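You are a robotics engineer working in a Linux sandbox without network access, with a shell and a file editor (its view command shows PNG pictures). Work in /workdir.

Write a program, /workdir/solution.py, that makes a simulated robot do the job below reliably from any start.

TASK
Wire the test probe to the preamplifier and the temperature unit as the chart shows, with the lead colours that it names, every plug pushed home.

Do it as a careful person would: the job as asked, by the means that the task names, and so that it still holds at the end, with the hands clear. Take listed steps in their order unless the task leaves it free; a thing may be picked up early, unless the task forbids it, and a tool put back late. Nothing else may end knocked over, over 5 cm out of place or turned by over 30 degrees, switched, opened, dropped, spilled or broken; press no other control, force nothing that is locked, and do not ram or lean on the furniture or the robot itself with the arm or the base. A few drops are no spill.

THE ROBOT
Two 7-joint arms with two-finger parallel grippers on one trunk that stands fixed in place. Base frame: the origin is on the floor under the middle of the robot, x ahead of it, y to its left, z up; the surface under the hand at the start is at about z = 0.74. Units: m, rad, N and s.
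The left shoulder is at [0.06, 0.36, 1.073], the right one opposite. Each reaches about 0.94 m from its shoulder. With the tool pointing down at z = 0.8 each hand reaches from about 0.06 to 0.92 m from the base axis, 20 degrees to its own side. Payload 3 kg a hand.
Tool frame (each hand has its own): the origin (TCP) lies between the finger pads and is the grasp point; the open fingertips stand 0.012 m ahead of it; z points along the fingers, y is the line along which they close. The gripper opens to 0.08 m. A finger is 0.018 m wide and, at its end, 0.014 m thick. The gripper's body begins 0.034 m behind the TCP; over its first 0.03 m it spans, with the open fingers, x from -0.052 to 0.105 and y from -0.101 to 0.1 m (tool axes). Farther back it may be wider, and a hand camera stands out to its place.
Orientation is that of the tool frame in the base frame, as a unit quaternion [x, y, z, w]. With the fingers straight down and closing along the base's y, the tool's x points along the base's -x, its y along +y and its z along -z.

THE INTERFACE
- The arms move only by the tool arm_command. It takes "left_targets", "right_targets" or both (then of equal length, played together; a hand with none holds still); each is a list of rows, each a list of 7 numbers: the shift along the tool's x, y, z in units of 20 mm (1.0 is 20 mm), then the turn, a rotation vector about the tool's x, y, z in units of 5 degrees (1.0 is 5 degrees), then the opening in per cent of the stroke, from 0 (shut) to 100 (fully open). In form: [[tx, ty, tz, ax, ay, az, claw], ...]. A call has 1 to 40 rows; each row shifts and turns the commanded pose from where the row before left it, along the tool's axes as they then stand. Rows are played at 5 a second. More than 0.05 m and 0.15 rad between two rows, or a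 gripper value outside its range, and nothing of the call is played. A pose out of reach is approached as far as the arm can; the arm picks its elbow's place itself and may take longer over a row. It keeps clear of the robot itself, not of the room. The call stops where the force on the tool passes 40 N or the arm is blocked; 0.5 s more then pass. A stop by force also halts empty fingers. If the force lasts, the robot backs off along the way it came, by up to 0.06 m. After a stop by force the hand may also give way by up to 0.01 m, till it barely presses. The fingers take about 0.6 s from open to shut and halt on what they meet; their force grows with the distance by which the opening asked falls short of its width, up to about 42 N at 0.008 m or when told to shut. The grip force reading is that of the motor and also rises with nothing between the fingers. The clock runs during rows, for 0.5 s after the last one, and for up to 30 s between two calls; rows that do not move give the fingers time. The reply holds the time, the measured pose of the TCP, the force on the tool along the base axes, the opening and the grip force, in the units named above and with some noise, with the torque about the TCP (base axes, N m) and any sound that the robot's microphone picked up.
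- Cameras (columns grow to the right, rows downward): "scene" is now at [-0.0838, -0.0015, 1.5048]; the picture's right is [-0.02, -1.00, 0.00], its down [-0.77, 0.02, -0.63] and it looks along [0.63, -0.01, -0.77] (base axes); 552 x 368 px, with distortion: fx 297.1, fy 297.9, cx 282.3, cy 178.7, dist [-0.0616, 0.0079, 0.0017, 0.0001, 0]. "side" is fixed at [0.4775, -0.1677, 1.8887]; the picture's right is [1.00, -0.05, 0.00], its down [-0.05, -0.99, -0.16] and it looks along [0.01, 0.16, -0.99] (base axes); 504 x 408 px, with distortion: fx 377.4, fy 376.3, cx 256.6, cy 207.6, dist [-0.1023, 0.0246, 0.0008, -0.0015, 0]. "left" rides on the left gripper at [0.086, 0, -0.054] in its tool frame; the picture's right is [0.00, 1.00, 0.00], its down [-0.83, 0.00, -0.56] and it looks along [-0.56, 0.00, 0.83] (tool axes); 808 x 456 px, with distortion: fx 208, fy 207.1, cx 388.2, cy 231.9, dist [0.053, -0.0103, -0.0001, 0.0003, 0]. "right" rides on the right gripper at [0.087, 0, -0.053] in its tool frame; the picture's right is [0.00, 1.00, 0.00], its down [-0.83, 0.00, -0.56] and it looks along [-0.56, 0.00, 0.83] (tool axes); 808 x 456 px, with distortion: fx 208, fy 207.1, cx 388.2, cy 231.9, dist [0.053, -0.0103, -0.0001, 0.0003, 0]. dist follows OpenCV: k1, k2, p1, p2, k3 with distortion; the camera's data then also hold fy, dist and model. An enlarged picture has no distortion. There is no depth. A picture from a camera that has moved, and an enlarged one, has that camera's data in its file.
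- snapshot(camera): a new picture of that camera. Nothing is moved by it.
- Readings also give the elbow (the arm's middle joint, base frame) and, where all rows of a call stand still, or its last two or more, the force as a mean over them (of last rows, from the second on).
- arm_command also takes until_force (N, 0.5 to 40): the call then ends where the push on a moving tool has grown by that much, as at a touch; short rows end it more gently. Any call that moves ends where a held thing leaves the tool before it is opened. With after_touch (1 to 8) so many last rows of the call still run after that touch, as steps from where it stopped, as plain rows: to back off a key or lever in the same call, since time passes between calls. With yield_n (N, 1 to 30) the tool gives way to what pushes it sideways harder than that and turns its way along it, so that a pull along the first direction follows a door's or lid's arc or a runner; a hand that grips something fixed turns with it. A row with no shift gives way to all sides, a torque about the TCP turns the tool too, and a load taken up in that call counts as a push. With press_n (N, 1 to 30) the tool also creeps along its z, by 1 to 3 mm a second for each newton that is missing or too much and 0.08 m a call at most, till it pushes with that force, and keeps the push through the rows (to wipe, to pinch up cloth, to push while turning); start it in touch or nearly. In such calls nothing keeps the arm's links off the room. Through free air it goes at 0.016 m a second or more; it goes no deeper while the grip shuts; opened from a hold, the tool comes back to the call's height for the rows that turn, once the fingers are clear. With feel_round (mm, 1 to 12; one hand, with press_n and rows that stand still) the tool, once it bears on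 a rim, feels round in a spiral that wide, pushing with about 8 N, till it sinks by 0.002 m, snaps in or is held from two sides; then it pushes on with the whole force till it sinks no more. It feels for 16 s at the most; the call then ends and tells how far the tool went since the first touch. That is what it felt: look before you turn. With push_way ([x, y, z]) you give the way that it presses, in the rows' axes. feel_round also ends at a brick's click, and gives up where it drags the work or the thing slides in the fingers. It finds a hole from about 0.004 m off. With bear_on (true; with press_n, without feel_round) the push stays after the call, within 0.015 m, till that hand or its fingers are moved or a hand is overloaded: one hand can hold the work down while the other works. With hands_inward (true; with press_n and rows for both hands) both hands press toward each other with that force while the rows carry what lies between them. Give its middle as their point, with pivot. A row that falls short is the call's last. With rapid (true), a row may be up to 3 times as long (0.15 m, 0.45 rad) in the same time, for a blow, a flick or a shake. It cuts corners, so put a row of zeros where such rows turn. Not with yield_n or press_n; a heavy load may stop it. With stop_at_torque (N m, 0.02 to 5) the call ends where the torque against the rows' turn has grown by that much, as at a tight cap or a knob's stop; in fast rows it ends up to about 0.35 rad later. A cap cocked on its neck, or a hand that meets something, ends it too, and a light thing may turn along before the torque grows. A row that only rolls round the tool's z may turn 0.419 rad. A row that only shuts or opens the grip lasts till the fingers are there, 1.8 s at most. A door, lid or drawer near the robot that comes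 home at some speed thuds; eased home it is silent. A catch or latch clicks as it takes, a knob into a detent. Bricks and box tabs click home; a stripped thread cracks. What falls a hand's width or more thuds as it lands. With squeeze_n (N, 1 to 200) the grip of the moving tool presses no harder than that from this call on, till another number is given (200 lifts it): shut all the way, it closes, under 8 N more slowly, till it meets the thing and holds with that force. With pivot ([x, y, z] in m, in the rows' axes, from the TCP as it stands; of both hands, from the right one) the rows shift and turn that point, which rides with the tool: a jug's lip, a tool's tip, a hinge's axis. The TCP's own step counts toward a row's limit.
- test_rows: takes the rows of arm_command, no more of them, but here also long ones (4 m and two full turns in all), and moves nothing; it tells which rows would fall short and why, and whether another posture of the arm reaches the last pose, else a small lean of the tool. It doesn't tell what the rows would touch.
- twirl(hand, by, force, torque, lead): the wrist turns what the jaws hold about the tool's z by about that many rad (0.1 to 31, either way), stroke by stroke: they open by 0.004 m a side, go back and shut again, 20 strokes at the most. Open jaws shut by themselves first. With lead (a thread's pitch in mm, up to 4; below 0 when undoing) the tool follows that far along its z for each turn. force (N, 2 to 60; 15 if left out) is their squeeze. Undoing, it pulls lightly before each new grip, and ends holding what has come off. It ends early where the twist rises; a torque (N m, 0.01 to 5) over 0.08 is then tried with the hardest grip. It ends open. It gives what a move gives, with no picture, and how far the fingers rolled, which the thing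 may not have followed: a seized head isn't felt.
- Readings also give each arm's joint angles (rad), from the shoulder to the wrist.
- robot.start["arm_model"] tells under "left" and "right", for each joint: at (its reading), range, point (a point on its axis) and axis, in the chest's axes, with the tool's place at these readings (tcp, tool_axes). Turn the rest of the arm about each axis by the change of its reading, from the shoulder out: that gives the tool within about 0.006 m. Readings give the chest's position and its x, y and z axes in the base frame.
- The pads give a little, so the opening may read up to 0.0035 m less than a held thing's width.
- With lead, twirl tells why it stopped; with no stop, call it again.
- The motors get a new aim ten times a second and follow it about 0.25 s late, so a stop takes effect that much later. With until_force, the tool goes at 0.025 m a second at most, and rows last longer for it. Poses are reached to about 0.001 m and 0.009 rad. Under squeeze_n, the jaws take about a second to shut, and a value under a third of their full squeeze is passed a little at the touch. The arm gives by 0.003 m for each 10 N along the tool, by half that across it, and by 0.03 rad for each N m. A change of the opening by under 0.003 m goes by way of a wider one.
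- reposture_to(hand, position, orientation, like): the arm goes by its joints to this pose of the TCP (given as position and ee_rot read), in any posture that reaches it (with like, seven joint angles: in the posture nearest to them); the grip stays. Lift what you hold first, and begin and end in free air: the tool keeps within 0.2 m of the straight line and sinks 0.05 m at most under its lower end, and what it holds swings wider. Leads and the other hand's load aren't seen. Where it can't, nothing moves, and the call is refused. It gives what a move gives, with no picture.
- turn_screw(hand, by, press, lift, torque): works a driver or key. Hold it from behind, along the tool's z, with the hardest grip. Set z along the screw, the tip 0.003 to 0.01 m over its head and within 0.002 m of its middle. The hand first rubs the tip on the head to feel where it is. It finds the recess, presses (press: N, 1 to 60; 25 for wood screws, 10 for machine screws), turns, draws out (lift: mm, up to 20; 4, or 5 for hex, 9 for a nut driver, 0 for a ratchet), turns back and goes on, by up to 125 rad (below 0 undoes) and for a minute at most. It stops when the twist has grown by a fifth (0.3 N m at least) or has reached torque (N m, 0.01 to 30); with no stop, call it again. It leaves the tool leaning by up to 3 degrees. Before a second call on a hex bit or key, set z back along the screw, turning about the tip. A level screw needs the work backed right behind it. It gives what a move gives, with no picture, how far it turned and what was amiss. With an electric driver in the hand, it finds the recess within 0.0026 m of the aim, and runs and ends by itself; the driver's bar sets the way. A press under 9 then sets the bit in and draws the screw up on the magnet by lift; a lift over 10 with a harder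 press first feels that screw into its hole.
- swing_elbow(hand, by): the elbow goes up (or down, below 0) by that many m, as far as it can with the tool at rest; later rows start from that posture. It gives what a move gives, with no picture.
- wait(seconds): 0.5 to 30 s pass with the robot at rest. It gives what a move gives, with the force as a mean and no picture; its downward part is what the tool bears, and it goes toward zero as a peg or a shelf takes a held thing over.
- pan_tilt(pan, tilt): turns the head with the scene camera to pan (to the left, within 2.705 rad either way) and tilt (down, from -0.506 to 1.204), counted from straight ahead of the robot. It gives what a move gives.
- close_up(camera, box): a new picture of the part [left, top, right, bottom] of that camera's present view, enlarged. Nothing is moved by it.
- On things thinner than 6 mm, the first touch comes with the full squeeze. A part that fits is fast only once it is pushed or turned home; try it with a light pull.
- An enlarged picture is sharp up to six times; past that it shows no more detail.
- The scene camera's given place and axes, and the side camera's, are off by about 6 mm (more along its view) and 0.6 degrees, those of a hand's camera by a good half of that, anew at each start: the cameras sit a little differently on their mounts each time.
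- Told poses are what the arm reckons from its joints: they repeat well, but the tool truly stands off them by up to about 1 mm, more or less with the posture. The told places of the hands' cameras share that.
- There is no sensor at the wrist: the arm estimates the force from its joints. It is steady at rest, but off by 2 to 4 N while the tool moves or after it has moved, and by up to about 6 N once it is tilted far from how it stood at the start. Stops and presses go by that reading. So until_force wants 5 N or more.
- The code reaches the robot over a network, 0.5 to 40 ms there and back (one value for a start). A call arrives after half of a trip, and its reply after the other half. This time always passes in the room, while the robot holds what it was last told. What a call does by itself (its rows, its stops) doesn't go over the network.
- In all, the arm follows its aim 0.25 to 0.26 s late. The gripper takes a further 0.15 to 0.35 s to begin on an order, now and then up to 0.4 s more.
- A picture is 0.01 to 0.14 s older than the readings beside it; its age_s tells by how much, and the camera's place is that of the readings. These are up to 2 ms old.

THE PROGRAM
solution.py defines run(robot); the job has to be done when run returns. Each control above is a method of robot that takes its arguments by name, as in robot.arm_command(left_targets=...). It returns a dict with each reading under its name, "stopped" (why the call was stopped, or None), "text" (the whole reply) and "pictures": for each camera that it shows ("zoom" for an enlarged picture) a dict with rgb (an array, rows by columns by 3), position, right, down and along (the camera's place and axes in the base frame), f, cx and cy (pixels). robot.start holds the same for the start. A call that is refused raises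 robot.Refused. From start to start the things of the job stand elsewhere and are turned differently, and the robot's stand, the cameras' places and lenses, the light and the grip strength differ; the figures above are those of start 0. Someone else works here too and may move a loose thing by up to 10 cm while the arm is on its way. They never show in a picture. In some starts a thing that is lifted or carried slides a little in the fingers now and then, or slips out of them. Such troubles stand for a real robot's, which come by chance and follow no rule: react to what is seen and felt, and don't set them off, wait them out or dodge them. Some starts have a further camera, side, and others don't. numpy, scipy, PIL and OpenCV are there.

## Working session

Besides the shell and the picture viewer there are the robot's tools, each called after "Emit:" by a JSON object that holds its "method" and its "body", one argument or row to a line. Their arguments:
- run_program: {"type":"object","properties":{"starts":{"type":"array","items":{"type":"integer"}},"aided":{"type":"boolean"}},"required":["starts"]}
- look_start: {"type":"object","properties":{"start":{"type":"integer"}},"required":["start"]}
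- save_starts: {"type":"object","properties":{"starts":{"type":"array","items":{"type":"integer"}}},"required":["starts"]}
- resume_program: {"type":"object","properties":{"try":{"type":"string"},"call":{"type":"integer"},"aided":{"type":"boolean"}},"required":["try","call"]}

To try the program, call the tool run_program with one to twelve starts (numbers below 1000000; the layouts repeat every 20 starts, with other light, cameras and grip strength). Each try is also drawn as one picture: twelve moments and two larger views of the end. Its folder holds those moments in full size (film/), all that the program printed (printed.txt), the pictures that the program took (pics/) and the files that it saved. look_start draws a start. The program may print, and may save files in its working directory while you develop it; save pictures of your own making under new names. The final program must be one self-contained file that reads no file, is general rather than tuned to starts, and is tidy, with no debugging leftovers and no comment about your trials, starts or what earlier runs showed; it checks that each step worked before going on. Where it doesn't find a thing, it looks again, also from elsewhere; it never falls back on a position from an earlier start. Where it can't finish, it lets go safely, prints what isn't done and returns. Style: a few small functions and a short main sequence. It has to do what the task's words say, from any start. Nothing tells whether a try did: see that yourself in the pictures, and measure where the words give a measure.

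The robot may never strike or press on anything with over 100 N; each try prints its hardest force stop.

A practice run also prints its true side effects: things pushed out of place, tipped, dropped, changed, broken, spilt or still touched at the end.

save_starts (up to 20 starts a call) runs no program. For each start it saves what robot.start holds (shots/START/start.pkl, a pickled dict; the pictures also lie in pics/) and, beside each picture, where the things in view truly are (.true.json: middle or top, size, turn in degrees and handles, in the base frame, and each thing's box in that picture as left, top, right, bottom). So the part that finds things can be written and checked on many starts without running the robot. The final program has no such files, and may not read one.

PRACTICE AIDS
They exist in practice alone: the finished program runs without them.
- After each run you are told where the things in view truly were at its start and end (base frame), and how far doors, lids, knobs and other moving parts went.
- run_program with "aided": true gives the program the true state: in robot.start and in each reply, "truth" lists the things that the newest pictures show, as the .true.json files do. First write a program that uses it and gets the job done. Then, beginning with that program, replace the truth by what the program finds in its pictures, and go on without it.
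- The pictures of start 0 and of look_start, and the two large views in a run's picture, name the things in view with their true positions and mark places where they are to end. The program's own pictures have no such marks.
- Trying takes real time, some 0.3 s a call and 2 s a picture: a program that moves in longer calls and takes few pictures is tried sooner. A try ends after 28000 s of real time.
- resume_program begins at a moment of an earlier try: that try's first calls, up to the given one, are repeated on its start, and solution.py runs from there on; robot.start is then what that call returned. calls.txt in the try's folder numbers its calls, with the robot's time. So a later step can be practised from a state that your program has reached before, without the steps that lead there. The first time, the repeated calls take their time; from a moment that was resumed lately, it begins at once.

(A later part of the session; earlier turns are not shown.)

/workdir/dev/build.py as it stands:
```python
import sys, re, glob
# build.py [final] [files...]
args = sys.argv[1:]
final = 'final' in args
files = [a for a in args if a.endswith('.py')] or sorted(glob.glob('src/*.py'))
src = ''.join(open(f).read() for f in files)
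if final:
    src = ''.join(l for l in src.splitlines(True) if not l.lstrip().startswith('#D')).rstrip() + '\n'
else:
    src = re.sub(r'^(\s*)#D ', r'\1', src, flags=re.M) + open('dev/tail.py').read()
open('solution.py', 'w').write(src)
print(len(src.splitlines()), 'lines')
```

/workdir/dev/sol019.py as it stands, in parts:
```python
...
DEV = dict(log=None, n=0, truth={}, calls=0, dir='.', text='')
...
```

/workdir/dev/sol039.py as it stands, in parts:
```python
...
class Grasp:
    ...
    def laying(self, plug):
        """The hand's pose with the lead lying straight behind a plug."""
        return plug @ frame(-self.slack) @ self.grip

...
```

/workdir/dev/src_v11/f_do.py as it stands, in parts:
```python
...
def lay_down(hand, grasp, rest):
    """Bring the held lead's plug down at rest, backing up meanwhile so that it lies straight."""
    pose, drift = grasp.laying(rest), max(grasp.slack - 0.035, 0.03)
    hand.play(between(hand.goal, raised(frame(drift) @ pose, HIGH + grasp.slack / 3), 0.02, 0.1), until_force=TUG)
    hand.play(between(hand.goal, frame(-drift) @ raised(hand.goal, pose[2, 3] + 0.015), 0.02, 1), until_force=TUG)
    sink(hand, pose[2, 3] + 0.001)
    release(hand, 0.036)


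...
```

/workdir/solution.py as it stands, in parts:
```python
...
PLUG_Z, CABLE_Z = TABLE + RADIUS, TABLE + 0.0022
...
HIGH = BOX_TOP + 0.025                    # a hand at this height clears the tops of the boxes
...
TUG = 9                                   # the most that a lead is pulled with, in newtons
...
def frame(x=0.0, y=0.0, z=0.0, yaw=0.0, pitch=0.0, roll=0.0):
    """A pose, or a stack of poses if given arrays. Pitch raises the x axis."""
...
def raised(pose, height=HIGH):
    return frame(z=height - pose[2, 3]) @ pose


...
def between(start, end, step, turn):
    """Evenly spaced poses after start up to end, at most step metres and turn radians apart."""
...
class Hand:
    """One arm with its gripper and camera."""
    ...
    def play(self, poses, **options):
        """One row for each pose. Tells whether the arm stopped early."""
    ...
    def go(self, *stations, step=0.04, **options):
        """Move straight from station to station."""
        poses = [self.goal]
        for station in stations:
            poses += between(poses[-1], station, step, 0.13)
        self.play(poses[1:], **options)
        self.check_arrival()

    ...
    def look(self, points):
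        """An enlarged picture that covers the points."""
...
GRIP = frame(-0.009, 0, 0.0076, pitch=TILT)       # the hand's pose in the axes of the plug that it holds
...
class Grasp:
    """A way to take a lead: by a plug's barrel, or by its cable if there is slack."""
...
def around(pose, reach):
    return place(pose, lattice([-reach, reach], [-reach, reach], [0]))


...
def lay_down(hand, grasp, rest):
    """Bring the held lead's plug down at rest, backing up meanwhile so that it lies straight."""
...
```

View /workdir/v/m.jpg

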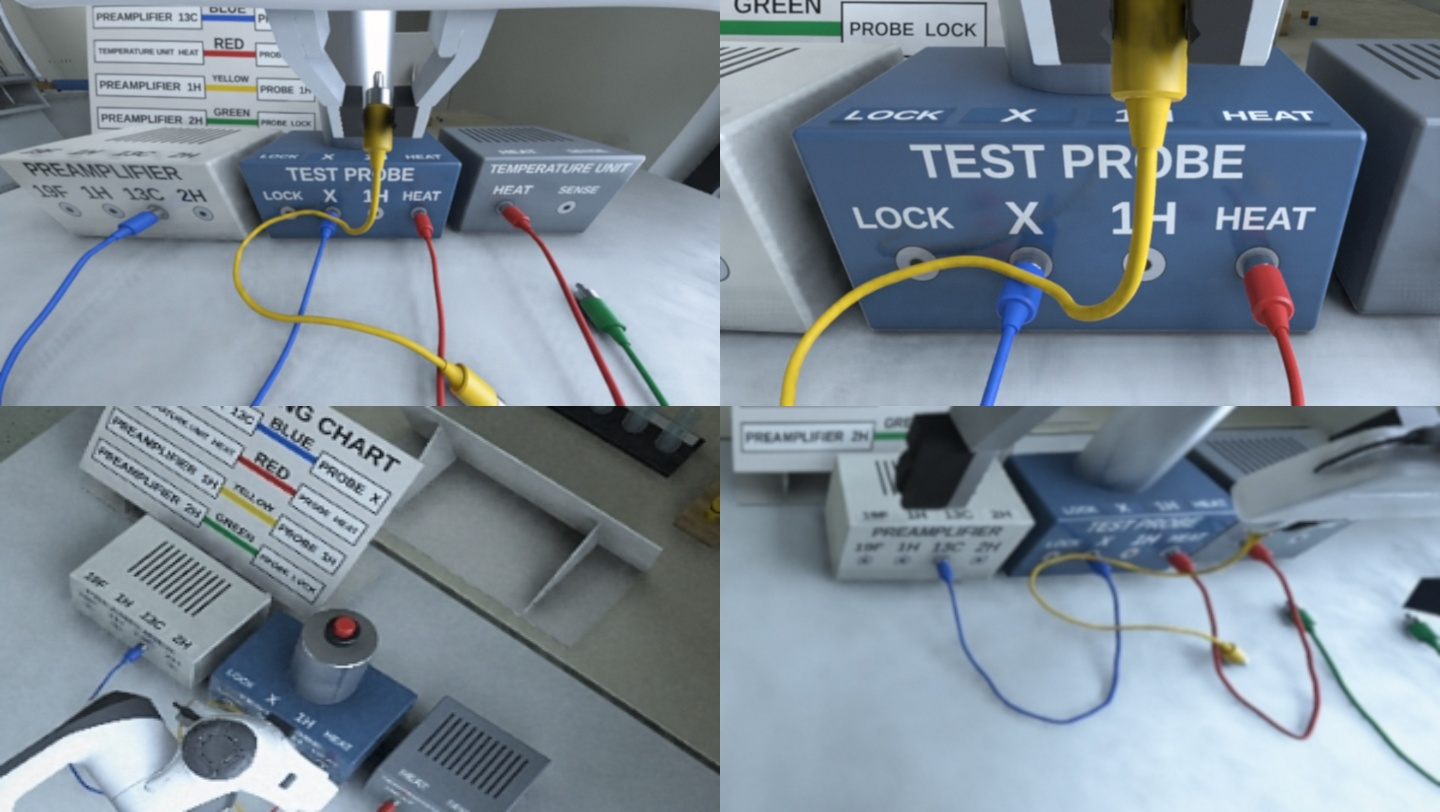

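```bash
cd /workdir && cat > dev/x_pivot.py <<'E'

def run(robot):
    DEV['log'] = open('log.txt', 'w'); DEV['reply'] = {}
    class R:
        Refused = robot.Refused
        start = dict(robot.start, pictures={s: robot.snapshot(camera=s)['pictures'][s] for s in ('left', 'right')})
        def __getattr__(s, name):
            def call(**kw):
                r = getattr(robot, name)(**kw); DEV['reply'] = r; return r
            return call
    DEV['keys'] = set(robot.start)
    hand = Hand(R(), 'right'); hand.opening = 0
    grasp = Grasp('yellow', frame(), GRIP)
    hand.play(between(hand.goal, raised(hand.goal, max(hand.goal[2, 3], HIGH)), 0.02, 1), until_force=TUG)
    lay_down(hand, grasp, frame(0.55, -0.015, PLUG_Z + LIFT))
    hand.go(frame(0.55, -0.015, 0.93))
    hand.look(around(frame(0.56, -0.015, PLUG_Z), 0.1))
    print([(t['name'], t['centre'], t.get('tilt')) for t in DEV['reply']['truth'] if 'yellow' in t['name']])
E
cat > dev/mkx.sh <<'E'
python3 dev/build.py >/dev/null; cat dev/x_pivot.py | sed 's/^\(\s*\)#D /\1/' >> solution.py; echo "LIFT = $1" >> solution.py
E
sh dev/mkx.sh 0.0
```

```text
(no output)
```

Emit:
{"method": "resume_program", "body": {
  "try": "039_start73",
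  "call": 297,
  "aided": true
}}

```text
start 73: the program ran to its end; ended at 549 s after 10 calls; force stops 0; side effects: none; picture: runs/041_start73/film.png
truly, at the start (base frame, m): blue lead middle [0.433, 0.291, 0.743]; blue plug middle [0.563, 0.357, 0.748], turned -90.0 degrees; blue plug middle [0.562, 0.225, 0.748], turned -90.0 degrees; red lead middle [0.474, 0.007, 0.743]; red plug middle [0.618, 0.026, 0.748], turned -109.0 degrees; red plug middle [0.574, -0.099, 0.748], turned -109.0 degrees; yellow lead middle [0.422, -0.07, 0.744]; yellow plug middle [0.562, -0.028, 0.748], turned -98.0 degrees; yellow plug middle [0.539, -0.157, 0.748], turned -101.0 degrees; green lead middle [0.481, -0.296, 0.743]; green plug middle [0.619, -0.251, 0.748], turned -99.0 degrees; green plug middle [0.599, -0.381, 0.748], turned -99.0 degrees; temperature unit middle [0.792, -0.245, 0.793], turned -87.0 degrees; test probe middle [0.763, -0.032, 0.88], turned -87.0 degrees; preamplifier middle [0.76, 0.208, 0.793], turned -90.0 degrees
truly, at the end (base frame, m): blue lead middle [0.553, 0.084, 0.756]; blue plug middle [0.67, 0.183, 0.785], turned -90.0 degrees; blue plug middle [0.677, -0.011, 0.784], turned -88.0 degrees; red lead middle [0.563, -0.158, 0.758]; red plug middle [0.68, -0.111, 0.784], turned -87.0 degrees; red plug middle [0.699, -0.214, 0.785], turned -88.0 degrees; yellow lead middle [0.554, 0.007, 0.78]; yellow plug middle [0.564, -0.135, 0.749], turned -133.0 degrees; yellow plug middle [0.556, -0.024, 0.761], turned -91.0 degrees; green lead middle [0.481, -0.296, 0.743]; green plug middle [0.619, -0.251, 0.748], turned -99.0 degrees; green plug middle [0.599, -0.381, 0.748], turned -99.0 degrees; test probe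 middle [0.763, -0.032, 0.88], turned -87.0 degrees; preamplifier middle [0.76, 0.208, 0.793], turned -90.0 degrees; temperature unit middle [0.792, -0.245, 0.793], turned -87.0 degrees
[('yellow lead', [0.554, 0.007, 0.78], None), ('yellow plug', [0.564, -0.135, 0.749], 82), ('yellow plug', [0.556, -0.024, 0.761], 101)]
```

```bash
cd /workdir && cut -c1-230 runs/041_start73/log.txt | sed 's/q=\[[^]]*\]//'; sh dev/mkx.sh 0.035
```

```text
[0]    t=532.9 r (0.6478 -0.0632 0.8702 y2.1 p23.0 r0.2) err=[-0.2  0.  -1.8] F=[-2.7 -1.5 -2.7] w=0.0146   
[0]    t=537.1 r (0.5716 -0.0152 0.8709 y0.1 p23.1 r-0.0) err=[ 0.6 -0.2 -1.1] F=[-2.4 -0.9 -1.9] w=0.0146   
[0]    t=542.1 r (0.5439 -0.0155 0.7768 y0.1 p23.7 r-0.0) err=[0. 0. 0.] F=[-0.6 -1.6  3.9] w=0.0146  stopped in row 6 (right hand): the force on the tool changed by as much as was asked; th
[0]    t=543.7 r (0.5446 -0.0158 0.7684 y0.0 p23.4 r0.0) err=[0. 0. 0.] F=[-0.6 -1.5  3.7] w=0.0146  stopped in row 5 (right hand): the force on the tool changed by as much as was asked; the
[0]    t=546.1 r (0.5445 -0.0158 0.7690 y-0.0 p23.3 r0.1) err=[-0.1  0.   0.6] F=[-1.7 -0.7 -0.9] w=0.0355   
[0]    t=548.0 r (0.5340 -0.0148 0.8705 y-0.0 p23.3 r0.1) err=[-0.7  1.  -1.5] F=[-3.7  0.4 -0.8] w=0.0355   
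[0]    t=549.4 r (0.5490 -0.0142 0.9281 y0.2 p-0.3 r-0.2) err=[-1.   0.8 -1.9] F=[-1.9  0.6 -0.6] w=0.0355   
```

Emit:
{"method": "resume_program", "body": {
  "try": "039_start73",
  "call": 297,
  "aided": true
}}

```text
start 73: the program ran to its end; ended at 548 s after 11 calls; force stops 0; side effects: none; picture: runs/042_start73/film.png
truly, at the start (base frame, m): blue lead middle [0.433, 0.291, 0.743]; blue plug middle [0.563, 0.357, 0.748], turned -90.0 degrees; blue plug middle [0.562, 0.225, 0.748], turned -90.0 degrees; red lead middle [0.474, 0.007, 0.743]; red plug middle [0.618, 0.026, 0.748], turned -109.0 degrees; red plug middle [0.574, -0.099, 0.748], turned -109.0 degrees; yellow lead middle [0.422, -0.07, 0.744]; yellow plug middle [0.562, -0.028, 0.748], turned -98.0 degrees; yellow plug middle [0.539, -0.157, 0.748], turned -101.0 degrees; green lead middle [0.481, -0.296, 0.743]; green plug middle [0.619, -0.251, 0.748], turned -99.0 degrees; green plug middle [0.599, -0.381, 0.748], turned -99.0 degrees; temperature unit middle [0.792, -0.245, 0.793], turned -87.0 degrees; test probe middle [0.763, -0.032, 0.88], turned -87.0 degrees; preamplifier middle [0.76, 0.208, 0.793], turned -90.0 degrees
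truly, at the end (base frame, m): blue lead middle [0.552, 0.083, 0.758]; blue plug middle [0.67, 0.183, 0.785], turned -90.0 degrees; blue plug middle [0.677, -0.011, 0.785], turned -88.0 degrees; red lead middle [0.562, -0.157, 0.76]; red plug middle [0.68, -0.111, 0.785], turned -87.0 degrees; red plug middle [0.699, -0.214, 0.785], turned -88.0 degrees; yellow lead middle [0.56, 0.006, 0.76]; yellow plug middle [0.558, -0.128, 0.752], turned 154.0 degrees; yellow plug middle [0.525, -0.012, 0.748], turned -156.0 degrees; green lead middle [0.481, -0.296, 0.743]; green plug middle [0.619, -0.251, 0.748], turned -99.0 degrees; green plug middle [0.599, -0.381, 0.748], turned -99.0 degrees; test probe middle [0.763, -0.032, 0.88], turned -87.0 degrees; preamplifier middle [0.76, 0.208, 0.793], turned -90.0 degrees; temperature unit middle [0.792, -0.245, 0.793], turned -87.0 degrees
[('yellow lead', [0.56, 0.006, 0.76], None), ('yellow plug', [0.558, -0.128, 0.752], 71), ('yellow plug', [0.525, -0.012, 0.748], 90)]
```

```bash
cd /workdir && cp dev/sol039.py solution.py; cut -c1-230 runs/042_start73/log.txt | sed 's/q=\[[^]]*\]//'; python3 - <<'E'
import cv2,glob,numpy as np
cv2.imwrite('v/m.jpg',np.hstack([cv2.resize(cv2.imread(sorted(glob.glob(f'runs/{r}_start73/pics/*_zoom.png'))[-1])[::-1,::-1],(640,360)) for r in ('041','042')]))
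E
```

```text
[0]    t=532.9 r (0.6482 -0.0629 0.8714 y2.1 p23.0 r0.2) err=[ 0.1 -0.1 -0.6] F=[-2.8 -1.6 -2.8] w=0.0146   
[0]    t=537.1 r (0.5713 -0.0149 0.8705 y0.1 p23.2 r0.1) err=[ 0.3  0.1 -1.5] F=[-2.7 -1.1 -1.6] w=0.0146   
[0]    t=540.5 r (0.5415 -0.0153 0.8044 y0.1 p23.2 r0.1) err=[ 0.5 -0.3 -1.2] F=[-1.4 -0.1 -0.4] w=0.0146   
[0]    t=541.7 r (0.5414 -0.0155 0.7954 y0.1 p23.2 r0.1) err=[ 0.4 -0.5 -0.4] F=[-2.4 -0.6  0.7] w=0.0146   
[0]    t=543.0 r (0.5410 -0.0156 0.7920 y0.1 p23.2 r0.1) err=[ 0.  -0.6 -0. ] F=[-2.1 -0.9  2.6] w=0.0146   
[0]    t=544.5 r (0.5410 -0.0149 0.7909 y0.1 p23.2 r0.1) err=[ 0.   0.1 -1.1] F=[-1.9 -0.4 -0.5] w=0.0355   
[0]    t=546.1 r (0.5311 -0.0154 0.8713 y0.1 p23.1 r0.1) err=[-0.1 -0.4 -0.7] F=[-0.9 -0.1 -1. ] w=0.0355   
[0]    t=547.5 r (0.5501 -0.0158 0.9298 y0.2 p0.3 r-0.0) err=[ 0.1 -0.8 -0.2] F=[-1.6  0.6 -1. ] w=0.0355   
```

View /workdir/v/m.jpg

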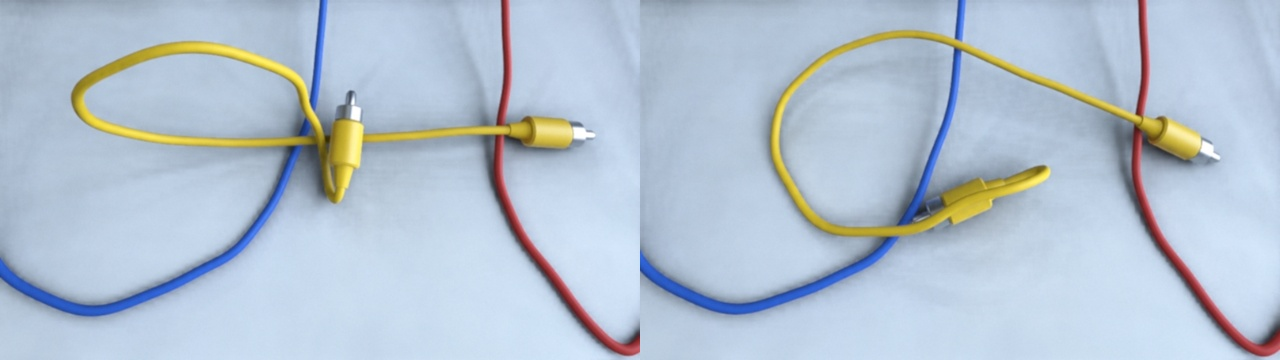

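```bash
cd /workdir && python3 - <<'E'
from dev.sub import sub
sub('src/f_do.py', [('''    """Bring the held lead's plug down at rest, backing up meanwhile so that it lies straight."""
    pose, drift = grasp.laying(rest), max(grasp.slack - 0.035, 0.03)
''','''    """Bring the held lead's plug down at rest, drawing what hangs from the fingers out straight meanwhile."""
    pose, drift = grasp.laying(rest), max(grasp.slack - 0.035, 0.03) if grasp.slack else -0.07
''')])
E
sh dev/mkx.sh 0.0
```

```text
(no output)
```

Emit:
{"method": "resume_program", "body": {
  "try": "039_start73",
  "call": 297,
  "aided": true
}}

```text
start 73: the program ran to its end; ended at 553 s after 10 calls; force stops 0; side effects: none; picture: runs/043_start73/film.png
truly, at the start (base frame, m): blue lead middle [0.433, 0.291, 0.743]; blue plug middle [0.563, 0.357, 0.748], turned -90.0 degrees; blue plug middle [0.562, 0.225, 0.748], turned -90.0 degrees; red lead middle [0.474, 0.007, 0.743]; red plug middle [0.618, 0.026, 0.748], turned -109.0 degrees; red plug middle [0.574, -0.099, 0.748], turned -109.0 degrees; yellow lead middle [0.422, -0.07, 0.744]; yellow plug middle [0.562, -0.028, 0.748], turned -98.0 degrees; yellow plug middle [0.539, -0.157, 0.748], turned -101.0 degrees; green lead middle [0.481, -0.296, 0.743]; green plug middle [0.619, -0.251, 0.748], turned -99.0 degrees; green plug middle [0.599, -0.381, 0.748], turned -99.0 degrees; temperature unit middle [0.792, -0.245, 0.793], turned -87.0 degrees; test probe middle [0.763, -0.032, 0.88], turned -87.0 degrees; preamplifier middle [0.76, 0.208, 0.793], turned -90.0 degrees
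truly, at the end (base frame, m): blue lead middle [0.553, 0.085, 0.756]; blue plug middle [0.67, 0.183, 0.785], turned -90.0 degrees; blue plug middle [0.677, -0.011, 0.785], turned -88.0 degrees; red lead middle [0.563, -0.158, 0.758]; red plug middle [0.68, -0.111, 0.784], turned -88.0 degrees; red plug middle [0.699, -0.214, 0.785], turned -88.0 degrees; yellow lead middle [0.573, -0.004, 0.764]; yellow plug middle [0.562, -0.136, 0.749], turned -2.0 degrees; yellow plug middle [0.554, -0.021, 0.759], turned -101.0 degrees; green lead middle [0.481, -0.296, 0.743]; green plug middle [0.619, -0.251, 0.748], turned -99.0 degrees; green plug middle [0.599, -0.381, 0.748], turned -99.0 degrees; test probe middle [0.763, -0.032, 0.88], turned -87.0 degrees; preamplifier middle [0.76, 0.208, 0.793], turned -90.0 degrees; temperature unit middle [0.792, -0.245, 0.793], turned -87.0 degrees
[('yellow lead', [0.573, -0.004, 0.764], None), ('yellow plug', [0.562, -0.136, 0.749], 84), ('yellow plug', [0.554, -0.021, 0.759], 78)]
```

```bash
cd /workdir && cp dev/sol039.py solution.py; cut -c1-200 runs/043_start73/log.txt | sed 's/q=\[[^]]*\]//'; python3 - <<'E'
import cv2,glob,numpy as np
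cv2.imwrite('v/m.jpg',np.hstack([cv2.resize(cv2.imread(sorted(glob.glob(f'runs/{r}_start73/pics/*_zoom.png'))[-1])[::-1,::-1],(640,360)) for r in ('043',)]))
E
```

```text
[0]    t=532.9 r (0.6479 -0.0630 0.8708 y2.1 p23.0 r0.2) err=[-0.2  0.4 -1.2] F=[-2.6 -1.5 -2.8] w=0.0146   
[0]    t=540.8 r (0.4714 -0.0147 0.8704 y0.2 p23.2 r0.2) err=[ 0.4  0.3 -1.6] F=[-1.5 -0.8 -1. ] w=0.0146   
[0]    t=546.2 r (0.5406 -0.0149 0.7700 y0.2 p23.1 r0.2) err=[-0.4  0.1 -0.6] F=[-0.4 -1.   1.7] w=0.0146   
[0]    t=547.6 r (0.5413 -0.0153 0.7643 y0.2 p23.1 r0.2) err=[0. 0. 0.] F=[-0.6 -0.9  1.5] w=0.0146  stopped in row 3 (right hand): the force on the tool change
[0]    t=549.2 r (0.5410 -0.0150 0.7638 y0.2 p23.1 r0.2) err=[-0.3  0.3 -0.5] F=[-1.9 -0.7 -0.1] w=0.0358   
[0]    t=551.1 r (0.5306 -0.0145 0.8712 y0.2 p23.1 r0.2) err=[-0.9  0.9 -0.8] F=[-2.1 -1.4 -1.3] w=0.0358   
[0]    t=552.6 r (0.5491 -0.0142 0.9298 y-0.2 p0.0 r-0.3) err=[-0.9  0.8 -0.2] F=[-1.7  0.6 -1.5] w=0.0358   
```

View /workdir/v/m.jpg

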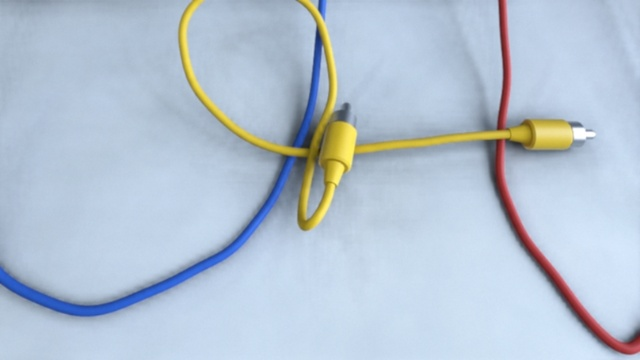

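```bash
cd /workdir && cp dev/src_v11/f_do.py src/f_do.py && diff -r src dev/src_v11 && python3 dev/build.py final && md5sum solution.py
```

```text
1298 lines
d2183135775df9b4295236799acb2b43  solution.py
```

Emit:
{"method": "run_program", "body": {
  "starts": [83,84,85,86,87,88,89,91,93,95,99,130]
}}

```text
start 83: the program ran to its end; ended at 816 s after 493 calls; force stops 0; side effects: none; picture: runs/044_start83/film.png
truly, at the start (base frame, m): blue lead middle [0.341, 0.323, 0.743]; blue plug middle [0.436, 0.433, 0.748], turned -68.0 degrees; blue plug middle [0.486, 0.311, 0.748], turned -68.0 degrees; red lead middle [0.301, 0.01, 0.743]; red plug middle [0.406, 0.112, 0.748], turned -73.0 degrees; red plug middle [0.443, -0.014, 0.748], turned -75.0 degrees; yellow lead middle [0.401, -0.001, 0.744]; yellow plug middle [0.517, 0.086, 0.748], turned -81.0 degrees; yellow plug middle [0.54, -0.043, 0.748], turned -80.0 degrees; green lead middle [0.324, -0.237, 0.743]; green plug middle [0.413, -0.121, 0.748], turned -64.0 degrees; green plug middle [0.47, -0.24, 0.748], turned -64.0 degrees; preamplifier middle [0.651, 0.336, 0.793], turned -88.0 degrees; test probe middle [0.658, 0.083, 0.88], turned -89.0 degrees; wiring chart middle [0.846, 0.325, 0.903], turned -90.0 degrees; temperature unit middle [0.658, -0.146, 0.793], turned -89.0 degrees
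truly, at the end (base frame, m): blue lead middle [0.449, 0.185, 0.756]; blue plug middle [0.572, 0.107, 0.784], turned 95.0 degrees; blue plug middle [0.561, 0.308, 0.785], turned -88.0 degrees; red lead middle [0.444, -0.048, 0.758]; red plug middle [0.574, 0.007, 0.784], turned -90.0 degrees; red plug middle [0.568, -0.113, 0.784], turned -89.0 degrees; yellow lead middle [0.458, 0.207, 0.763]; yellow plug middle [0.56, 0.358, 0.784], turned -88.0 degrees; yellow plug middle [0.573, 0.057, 0.785], turned -90.0 degrees; green lead middle [0.463, 0.228, 0.776]; green plug middle [0.563, 0.258, 0.784], turned 93.0 degrees; green plug middle [0.572, 0.157, 0.785], turned -89.0 degrees; preamplifier middle [0.651, 0.336, 0.793], turned -88.0 degrees

start 84: the program ran to its end; ended at 1018 s after 567 calls; force stops 0; side effects: none; picture: runs/044_start84/film.png
truly, at the start (base frame, m): blue lead middle [0.38, 0.239, 0.743]; blue plug middle [0.504, 0.314, 0.748], turned -86.0 degrees; blue plug middle [0.514, 0.183, 0.748], turned -86.0 degrees; red lead middle [0.408, -0.072, 0.743]; red plug middle [0.535, -0.002, 0.748], turned -88.0 degrees; red plug middle [0.54, -0.134, 0.748], turned -88.0 degrees; yellow lead middle [0.391, -0.161, 0.744]; yellow plug middle [0.513, -0.081, 0.748], turned -83.0 degrees; yellow plug middle [0.527, -0.212, 0.748], turned -84.0 degrees; green lead middle [0.342, -0.339, 0.743]; green plug middle [0.483, -0.302, 0.748], turned -102.0 degrees; green plug middle [0.455, -0.431, 0.748], turned -102.0 degrees; temperature unit middle [0.646, -0.33, 0.793], turned -95.0 degrees; preamplifier middle [0.646, 0.173, 0.793], turned -95.0 degrees; test probe middle [0.655, -0.085, 0.88], turned -90.0 degrees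; wiring chart middle [0.844, 0.148, 0.903], turned -89.0 degrees
truly, at the end (base frame, m): blue lead middle [0.442, 0.049, 0.758]; blue plug middle [0.554, 0.156, 0.785], turned -95.0 degrees; blue plug middle [0.57, -0.06, 0.785], turned -90.0 degrees; red lead middle [0.438, -0.217, 0.759]; red plug middle [0.57, -0.16, 0.785], turned -90.0 degrees; red plug middle [0.559, -0.287, 0.785], turned -95.0 degrees; yellow lead middle [0.46, 0.049, 0.773]; yellow plug middle [0.558, 0.206, 0.786], turned -95.0 degrees; yellow plug middle [0.57, -0.11, 0.785], turned -90.0 degrees; green lead middle [0.433, 0.063, 0.768]; green plug middle [0.57, -0.01, 0.785], turned 91.0 degrees; green plug middle [0.549, 0.106, 0.785], turned -95.0 degrees; temperature unit middle [0.646, -0.33, 0.793], turned -95.0 degrees

start 85: the program ran to its end; ended at 988 s after 617 calls; force stops 0; side effects: none; picture: runs/044_start85/film.png
truly, at the start (base frame, m): blue lead middle [0.413, 0.264, 0.743]; blue plug middle [0.505, 0.377, 0.748], turned -66.0 degrees; blue plug middle [0.558, 0.256, 0.748], turned -66.0 degrees; red lead middle [0.378, 0.07, 0.743]; red plug middle [0.469, 0.163, 0.748], turned -80.0 degrees; red plug middle [0.538, 0.036, 0.748], turned -81.0 degrees; yellow lead middle [0.389, 0.066, 0.744]; yellow plug middle [0.533, 0.082, 0.748], turned -110.0 degrees; yellow plug middle [0.489, -0.042, 0.748], turned -111.0 degrees; green lead middle [0.391, -0.22, 0.743]; green plug middle [0.523, -0.158, 0.748], turned -92.0 degrees; green plug middle [0.519, -0.29, 0.748], turned -92.0 degrees; temperature unit middle [0.716, -0.231, 0.793], turned -104.0 degrees; preamplifier middle [0.691, 0.264, 0.793], turned -93.0 degrees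; test probe middle [0.68, 0.017, 0.88], turned -88.0 degrees; wiring chart middle [0.887, 0.309, 0.903], turned -89.0 degrees
truly, at the end (base frame, m): blue lead middle [0.475, 0.142, 0.759]; blue plug middle [0.598, 0.244, 0.785], turned -92.0 degrees; blue plug middle [0.593, 0.039, 0.785], turned -88.0 degrees; red lead middle [0.492, -0.109, 0.775]; red plug middle [0.637, -0.175, 0.785], turned -103.0 degrees; red plug middle [0.597, -0.061, 0.785], turned 92.0 degrees; yellow lead middle [0.497, 0.137, 0.761]; yellow plug middle [0.602, 0.294, 0.785], turned 88.0 degrees; yellow plug middle [0.595, -0.011, 0.785], turned -88.0 degrees; green lead middle [0.477, 0.12, 0.791]; green plug middle [0.591, 0.089, 0.785], turned 93.0 degrees; green plug middle [0.597, 0.194, 0.785], turned -93.0 degrees; preamplifier middle [0.691, 0.264, 0.793], turned -93.0 degrees

start 86: the program ran to its end; ended at 2453 s after 1687 calls; force stops 0; side effects: none; picture: runs/044_start86/film.png
truly, at the start (base frame, m): blue lead middle [0.379, 0.308, 0.743]; blue plug middle [0.49, 0.402, 0.748], turned -77.0 degrees; blue plug middle [0.52, 0.274, 0.748], turned -77.0 degrees; red lead middle [0.382, 0.103, 0.743]; red plug middle [0.501, 0.187, 0.748], turned -82.0 degrees; red plug middle [0.52, 0.056, 0.748], turned -82.0 degrees; yellow lead middle [0.324, 0.01, 0.744]; yellow plug middle [0.439, 0.099, 0.748], turned -78.0 degrees; yellow plug middle [0.464, -0.029, 0.748], turned -79.0 degrees; green lead middle [0.306, -0.263, 0.743]; green plug middle [0.42, -0.174, 0.748], turned -79.0 degrees; green plug middle [0.446, -0.303, 0.748], turned -79.0 degrees; preamplifier middle [0.64, 0.276, 0.793], turned -89.0 degrees; temperature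 unit middle [0.697, -0.225, 0.793], turned -109.0 degrees; wiring chart middle [0.844, 0.294, 0.903], turned -91.0 degrees; test probe middle [0.651, 0.013, 0.88], turned -94.0 degrees
truly, at the end (base frame, m): blue lead middle [0.437, 0.133, 0.763]; blue plug middle [0.566, 0.044, 0.784], turned 88.0 degrees; blue plug middle [0.548, 0.25, 0.785], turned -88.0 degrees; red lead middle [0.47, -0.105, 0.757]; red plug middle [0.561, -0.056, 0.785], turned -94.0 degrees; red plug middle [0.624, -0.162, 0.785], turned -108.0 degrees; yellow lead middle [0.449, 0.149, 0.773]; yellow plug middle [0.549, 0.299, 0.785], turned -86.0 degrees; yellow plug middle [0.564, -0.007, 0.785], turned -94.0 degrees; green lead middle [0.436, 0.135, 0.763]; green plug middle [0.571, 0.093, 0.785], turned 87.0 degrees; green plug middle [0.55, 0.2, 0.785], turned 91.0 degrees; preamplifier middle [0.64, 0.276, 0.793], turned -89.0 degrees

start 87: the program ran to its end; ended at 1474 s after 910 calls; force stops 1, the hardest at 40 N; side effects: none; picture: runs/044_start87/film.png
truly, at the start (base frame, m): blue lead middle [0.306, 0.261, 0.744]; blue plug middle [0.399, 0.374, 0.748], turned -66.0 degrees; blue plug middle [0.45, 0.252, 0.748], turned -64.0 degrees; red lead middle [0.391, 0.152, 0.743]; red plug middle [0.526, 0.2, 0.748], turned -100.0 degrees; red plug middle [0.512, 0.069, 0.748], turned -95.0 degrees; yellow lead middle [0.359, -0.031, 0.743]; yellow plug middle [0.495, 0.021, 0.748], turned -96.0 degrees; yellow plug middle [0.481, -0.111, 0.748], turned -96.0 degrees; green lead middle [0.37, -0.231, 0.743]; green plug middle [0.515, -0.218, 0.748], turned -112.0 degrees; green plug middle [0.466, -0.341, 0.748], turned -112.0 degrees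; preamplifier middle [0.662, 0.265, 0.793], turned -93.0 degrees; temperature unit middle [0.659, -0.219, 0.793], turned -108.0 degrees; wiring chart middle [0.849, 0.29, 0.903], turned -90.0 degrees; test probe middle [0.664, 0.015, 0.88], turned -87.0 degrees
truly, at the end (base frame, m): blue lead middle [0.462, 0.117, 0.769]; blue plug middle [0.579, 0.034, 0.785], turned 94.0 degrees; blue plug middle [0.57, 0.244, 0.785], turned 88.0 degrees; red lead middle [0.463, -0.082, 0.778]; red plug middle [0.584, -0.158, 0.785], turned -109.0 degrees; red plug middle [0.586, -0.065, 0.785], turned 93.0 degrees; yellow lead middle [0.488, 0.133, 0.78]; yellow plug middle [0.573, 0.294, 0.785], turned -92.0 degrees; yellow plug middle [0.582, -0.015, 0.784], turned -85.0 degrees; green lead middle [0.484, 0.159, 0.767]; green plug middle [0.576, 0.084, 0.785], turned -86.0 degrees; green plug middle [0.567, 0.194, 0.784], turned -91.0 degrees; preamplifier middle [0.662, 0.265, 0.793], turned -93.0 degrees; temperature unit middle [0.659, -0.219, 0.793], turned -108.0 degrees

start 88: the program ran to its end; ended at 2390 s after 1458 calls; force stops 0; side effects: none; picture: runs/044_start88/film.png
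truly, at the start (base frame, m): blue lead middle [0.4, 0.164, 0.744]; blue plug middle [0.533, 0.2, 0.748], turned -104.0 degrees; blue plug middle [0.521, 0.072, 0.748], turned -103.0 degrees; red lead middle [0.484, 0.158, 0.743]; red plug middle [0.619, 0.208, 0.748], turned -100.0 degrees; red plug middle [0.605, 0.076, 0.748], turned -96.0 degrees; yellow lead middle [0.441, -0.039, 0.743]; yellow plug middle [0.572, 0.025, 0.748], turned -91.0 degrees; yellow plug middle [0.57, -0.107, 0.748], turned -91.0 degrees; green lead middle [0.471, -0.335, 0.743]; green plug middle [0.575, -0.232, 0.748], turned -72.0 degrees; green plug middle [0.615, -0.357, 0.748], turned -72.0 degrees; preamplifier middle [0.754, 0.231, 0.793], turned -87.0 degrees; temperature unit middle [0.813, -0.252, 0.793], turned -89.0 degrees; test probe middle [0.766, -0.03, 0.88], turned -92.0 degrees
truly, at the end (base frame, m): blue lead middle [0.529, 0.031, 0.765]; blue plug middle [0.562, 0.179, 0.753], turned 39.0 degrees; blue plug middle [0.682, -0.002, 0.785], turned -92.0 degrees; red lead middle [0.576, -0.172, 0.759]; red plug middle [0.679, -0.102, 0.784], turned -92.0 degrees; red plug middle [0.722, -0.218, 0.785], turned -89.0 degrees; yellow lead middle [0.588, 0.147, 0.775]; yellow plug middle [0.637, 0.332, 0.785], turned -112.0 degrees; yellow plug middle [0.68, -0.05, 0.785], turned -97.0 degrees; green lead middle [0.556, 0.115, 0.76]; green plug middle [0.591, 0.244, 0.785], turned -116.0 degrees; green plug middle [0.684, 0.048, 0.785], turned -91.0 degrees; preamplifier middle [0.707, 0.269, 0.793], turned -117.0 degrees
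Not done: these leads are not wired: blue

start 89: the program ran to its end; ended at 799 s after 485 calls; force stops 0; side effects: none; picture: runs/044_start89/film.png
truly, at the start (base frame, m): blue lead middle [0.356, 0.175, 0.743]; blue plug middle [0.493, 0.222, 0.748], turned -98.0 degrees; blue plug middle [0.475, 0.091, 0.748], turned -98.0 degrees; red lead middle [0.324, -0.054, 0.744]; red plug middle [0.461, 0.022, 0.748], turned -85.0 degrees; red plug middle [0.446, -0.124, 0.748], turned -88.0 degrees; yellow lead middle [0.357, -0.168, 0.743]; yellow plug middle [0.448, -0.053, 0.748], turned -68.0 degrees; yellow plug middle [0.502, -0.175, 0.748], turned -65.0 degrees; green lead middle [0.341, -0.392, 0.743]; green plug middle [0.483, -0.361, 0.748], turned -105.0 degrees; green plug middle [0.45, -0.488, 0.748], turned -105.0 degrees; wiring chart middle [0.835, 0.148, 0.903], turned -89.0 degrees; temperature unit middle [0.656, -0.36, 0.793], turned -93.0 degrees; preamplifier middle [0.636, 0.139, 0.793], turned -84.0 degrees; test probe middle [0.646, -0.115, 0.88], turned -86.0 degrees
truly, at the end (base frame, m): blue lead middle [0.432, -0.002, 0.76]; blue plug middle [0.549, 0.104, 0.785], turned -84.0 degrees; blue plug middle [0.559, -0.095, 0.785], turned -87.0 degrees; red lead middle [0.44, -0.261, 0.76]; red plug middle [0.566, -0.195, 0.785], turned -87.0 degrees; red plug middle [0.567, -0.321, 0.785], turned -93.0 degrees; yellow lead middle [0.448, 0.002, 0.762]; yellow plug middle [0.563, -0.145, 0.785], turned -87.0 degrees; yellow plug middle [0.544, 0.154, 0.785], turned 96.0 degrees; green lead middle [0.429, -0.003, 0.777]; green plug middle [0.557, -0.045, 0.785], turned -87.0 degrees; green plug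 middle [0.554, 0.055, 0.785], turned 96.0 degrees; temperature unit middle [0.656, -0.36, 0.793], turned -93.0 degrees

start 91: the program ran to its end; ended at 937 s after 537 calls; force stops 0; side effects: none; picture: runs/044_start91/film.png
truly, at the start (base frame, m): blue lead middle [0.478, 0.134, 0.744]; blue plug middle [0.549, 0.246, 0.748], turned -69.0 degrees; blue plug middle [0.638, 0.136, 0.748], turned -65.0 degrees; red lead middle [0.471, 0.122, 0.743]; red plug middle [0.599, 0.189, 0.748], turned -89.0 degrees; red plug middle [0.601, 0.057, 0.748], turned -89.0 degrees; yellow lead middle [0.508, -0.047, 0.743]; yellow plug middle [0.649, -0.01, 0.748], turned -102.0 degrees; yellow plug middle [0.62, -0.139, 0.748], turned -102.0 degrees; green lead middle [0.437, -0.239, 0.742]; green plug middle [0.572, -0.184, 0.748], turned -94.0 degrees; green plug middle [0.562, -0.314, 0.748], turned -94.0 degrees; preamplifier middle [0.8, 0.296, 0.793], turned -80.0 degrees; test probe middle [0.779, 0.031, 0.88], turned -90.0 degrees; temperature unit middle [0.822, -0.192, 0.793], turned -90.0 degrees
truly, at the end (base frame, m): blue lead middle [0.583, 0.158, 0.757]; blue plug middle [0.715, 0.256, 0.785], turned -80.0 degrees; blue plug middle [0.694, 0.057, 0.785], turned -90.0 degrees; red lead middle [0.61, -0.132, 0.776]; red plug middle [0.692, -0.044, 0.785], turned -89.0 degrees; red plug middle [0.732, -0.156, 0.785], turned 89.0 degrees; yellow lead middle [0.592, 0.155, 0.766]; yellow plug middle [0.707, 0.306, 0.785], turned -80.0 degrees; yellow plug middle [0.694, 0.007, 0.785], turned -90.0 degrees; green lead middle [0.583, 0.159, 0.76]; green plug middle [0.724, 0.207, 0.785], turned -81.0 degrees; green plug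 middle [0.694, 0.107, 0.785], turned -90.0 degrees

start 93: the program ran to its end; ended at 891 s after 536 calls; force stops 0; side effects: none; picture: runs/044_start93/film.png
truly, at the start (base frame, m): blue lead middle [0.433, 0.291, 0.743]; blue plug middle [0.563, 0.357, 0.748], turned -90.0 degrees; blue plug middle [0.562, 0.225, 0.748], turned -90.0 degrees; red lead middle [0.474, 0.007, 0.743]; red plug middle [0.618, 0.026, 0.748], turned -109.0 degrees; red plug middle [0.574, -0.099, 0.748], turned -109.0 degrees; yellow lead middle [0.422, -0.07, 0.744]; yellow plug middle [0.562, -0.028, 0.748], turned -98.0 degrees; yellow plug middle [0.539, -0.157, 0.748], turned -101.0 degrees; green lead middle [0.481, -0.296, 0.743]; green plug middle [0.619, -0.251, 0.748], turned -99.0 degrees; green plug middle [0.599, -0.381, 0.748], turned -99.0 degrees; temperature unit middle [0.792, -0.245, 0.793], turned -87.0 degrees; preamplifier middle [0.76, 0.208, 0.793], turned -90.0 degrees; test probe middle [0.763, -0.032, 0.88], turned -87.0 degrees
truly, at the end (base frame, m): blue lead middle [0.553, 0.096, 0.756]; blue plug middle [0.67, 0.183, 0.785], turned -90.0 degrees; blue plug middle [0.677, -0.011, 0.784], turned -88.0 degrees; red lead middle [0.562, -0.174, 0.762]; red plug middle [0.681, -0.112, 0.785], turned -86.0 degrees; red plug middle [0.699, -0.215, 0.785], turned -87.0 degrees; yellow lead middle [0.568, 0.089, 0.761]; yellow plug middle [0.67, 0.233, 0.785], turned -90.0 degrees; yellow plug middle [0.679, -0.061, 0.785], turned -87.0 degrees; green lead middle [0.545, 0.08, 0.777]; green plug middle [0.673, 0.039, 0.785], turned 92.0 degrees; green plug middle [0.67, 0.133, 0.785], turned -90.0 degrees

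start 95: the program ran to its end; ended at 970 s after 607 calls; force stops 6, the hardest at 40 N; side effects: none; picture: runs/044_start95/film.png
truly, at the start (base frame, m): blue lead middle [0.311, 0.163, 0.743]; blue plug middle [0.452, 0.199, 0.748], turned -102.0 degrees; blue plug middle [0.424, 0.071, 0.748], turned -102.0 degrees; red lead middle [0.366, -0.013, 0.743]; red plug middle [0.497, 0.051, 0.748], turned -91.0 degrees; red plug middle [0.495, -0.081, 0.748], turned -91.0 degrees; yellow lead middle [0.344, -0.228, 0.743]; yellow plug middle [0.468, -0.151, 0.748], turned -85.0 degrees; yellow plug middle [0.479, -0.283, 0.748], turned -85.0 degrees; green lead middle [0.318, -0.478, 0.743]; green plug middle [0.391, -0.352, 0.748], turned -57.0 degrees; green plug middle [0.463, -0.463, 0.748], turned -57.0 degrees; temperature unit middle [0.673, -0.383, 0.793], turned -126.0 degrees; preamplifier middle [0.64, 0.103, 0.793], turned -92.0 degrees; test probe middle [0.643, -0.141, 0.88], turned -86.0 degrees
truly, at the end (base frame, m): blue lead middle [0.432, -0.034, 0.757]; blue plug middle [0.556, -0.121, 0.784], turned 95.0 degrees; blue plug middle [0.548, 0.081, 0.784], turned -92.0 degrees; red lead middle [0.488, -0.24, 0.765]; red plug middle [0.626, -0.331, 0.785], turned 67.0 degrees; red plug middle [0.563, -0.221, 0.785], turned -86.0 degrees; yellow lead middle [0.45, -0.015, 0.767]; yellow plug middle [0.559, -0.171, 0.785], turned -87.0 degrees; yellow plug middle [0.55, 0.131, 0.785], turned 89.0 degrees; green lead middle [0.423, -0.027, 0.763]; green plug middle [0.547, 0.031, 0.785], turned -92.0 degrees; green plug middle [0.553, -0.072, 0.785], turned -86.0 degrees; temperature unit middle [0.696, -0.398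, 0.793], turned -113.0 degrees

start 99: the program ran to its end; ended at 1129 s after 682 calls; force stops 2, the hardest at 40 N; side effects: none; picture: runs/044_start99/film.png
truly, at the start (base frame, m): blue lead middle [0.398, 0.218, 0.743]; blue plug middle [0.542, 0.205, 0.748], turned -122.0 degrees; blue plug middle [0.473, 0.093, 0.748], turned -122.0 degrees; red lead middle [0.464, -0.009, 0.744]; red plug middle [0.575, 0.074, 0.748], turned -83.0 degrees; red plug middle [0.609, -0.052, 0.748], turned -81.0 degrees; yellow lead middle [0.494, -0.143, 0.745]; yellow plug middle [0.633, -0.147, 0.748], turned -121.0 degrees; yellow plug middle [0.578, -0.269, 0.748], turned -119.0 degrees; green lead middle [0.478, -0.44, 0.743]; green plug middle [0.575, -0.332, 0.748], turned -69.0 degrees; green plug middle [0.623, -0.455, 0.748], turned -69.0 degrees; test probe middle [0.758, -0.148, 0.88], turned -94.0 degrees
truly, at the end (base frame, m): blue lead middle [0.548, -0.031, 0.779]; blue plug middle [0.674, -0.118, 0.784], turned 87.0 degrees; blue plug middle [0.654, 0.075, 0.785], turned -83.0 degrees; red lead middle [0.578, -0.261, 0.775]; red plug middle [0.73, -0.319, 0.784], turned 71.0 degrees; red plug middle [0.668, -0.218, 0.785], turned -92.0 degrees; yellow lead middle [0.55, -0.031, 0.762]; yellow plug middle [0.648, 0.125, 0.785], turned -83.0 degrees; yellow plug middle [0.671, -0.168, 0.785], turned -94.0 degrees; green lead middle [0.556, -0.011, 0.761]; green plug middle [0.677, -0.067, 0.784], turned -95.0 degrees; green plug middle [0.66, 0.025, 0.785], turned -82.0 degrees

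start 130: the program ran to its end; ended at 839 s after 496 calls; force stops 0; side effects: none; picture: runs/044_start130/film.png
truly, at the start (base frame, m): blue lead middle [0.27, 0.158, 0.741]; blue plug middle [0.415, 0.154, 0.748], turned -118.0 degrees; blue plug middle [0.353, 0.038, 0.748], turned -118.0 degrees; red lead middle [0.329, -0.016, 0.743]; red plug middle [0.444, 0.073, 0.748], turned -79.0 degrees; red plug middle [0.469, -0.056, 0.748], turned -79.0 degrees; yellow lead middle [0.356, -0.155, 0.743]; yellow plug middle [0.492, -0.106, 0.748], turned -97.0 degrees; yellow plug middle [0.476, -0.237, 0.748], turned -97.0 degrees; green lead middle [0.423, -0.386, 0.743]; green plug middle [0.558, -0.333, 0.748], turned -96.0 degrees; green plug middle [0.545, -0.465, 0.748], turned -96.0 degrees; preamplifier middle [0.639, 0.166, 0.793], turned -90.0 degrees; test probe middle [0.655, -0.085, 0.88], turned -90.0 degrees; wiring chart middle [0.848, 0.177, 0.903], turned -91.0 degrees; temperature unit middle [0.737, -0.305, 0.793], turned -100.0 degrees
truly, at the end (base frame, m): blue lead middle [0.44, 0.024, 0.763]; blue plug middle [0.57, -0.06, 0.785], turned 94.0 degrees; blue plug middle [0.549, 0.14, 0.785], turned -89.0 degrees; red lead middle [0.512, -0.237, 0.776]; red plug middle [0.57, -0.16, 0.785], turned -89.0 degrees; red plug middle [0.654, -0.255, 0.785], turned 80.0 degrees; yellow lead middle [0.454, 0.046, 0.771]; yellow plug middle [0.57, -0.11, 0.785], turned -90.0 degrees; yellow plug middle [0.548, 0.19, 0.785], turned 91.0 degrees; green lead middle [0.432, 0.028, 0.769]; green plug middle [0.549, 0.09, 0.785], turned -90.0 degrees; green plug middle [0.57, -0.01, 0.785], turned -90.0 degrees
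```

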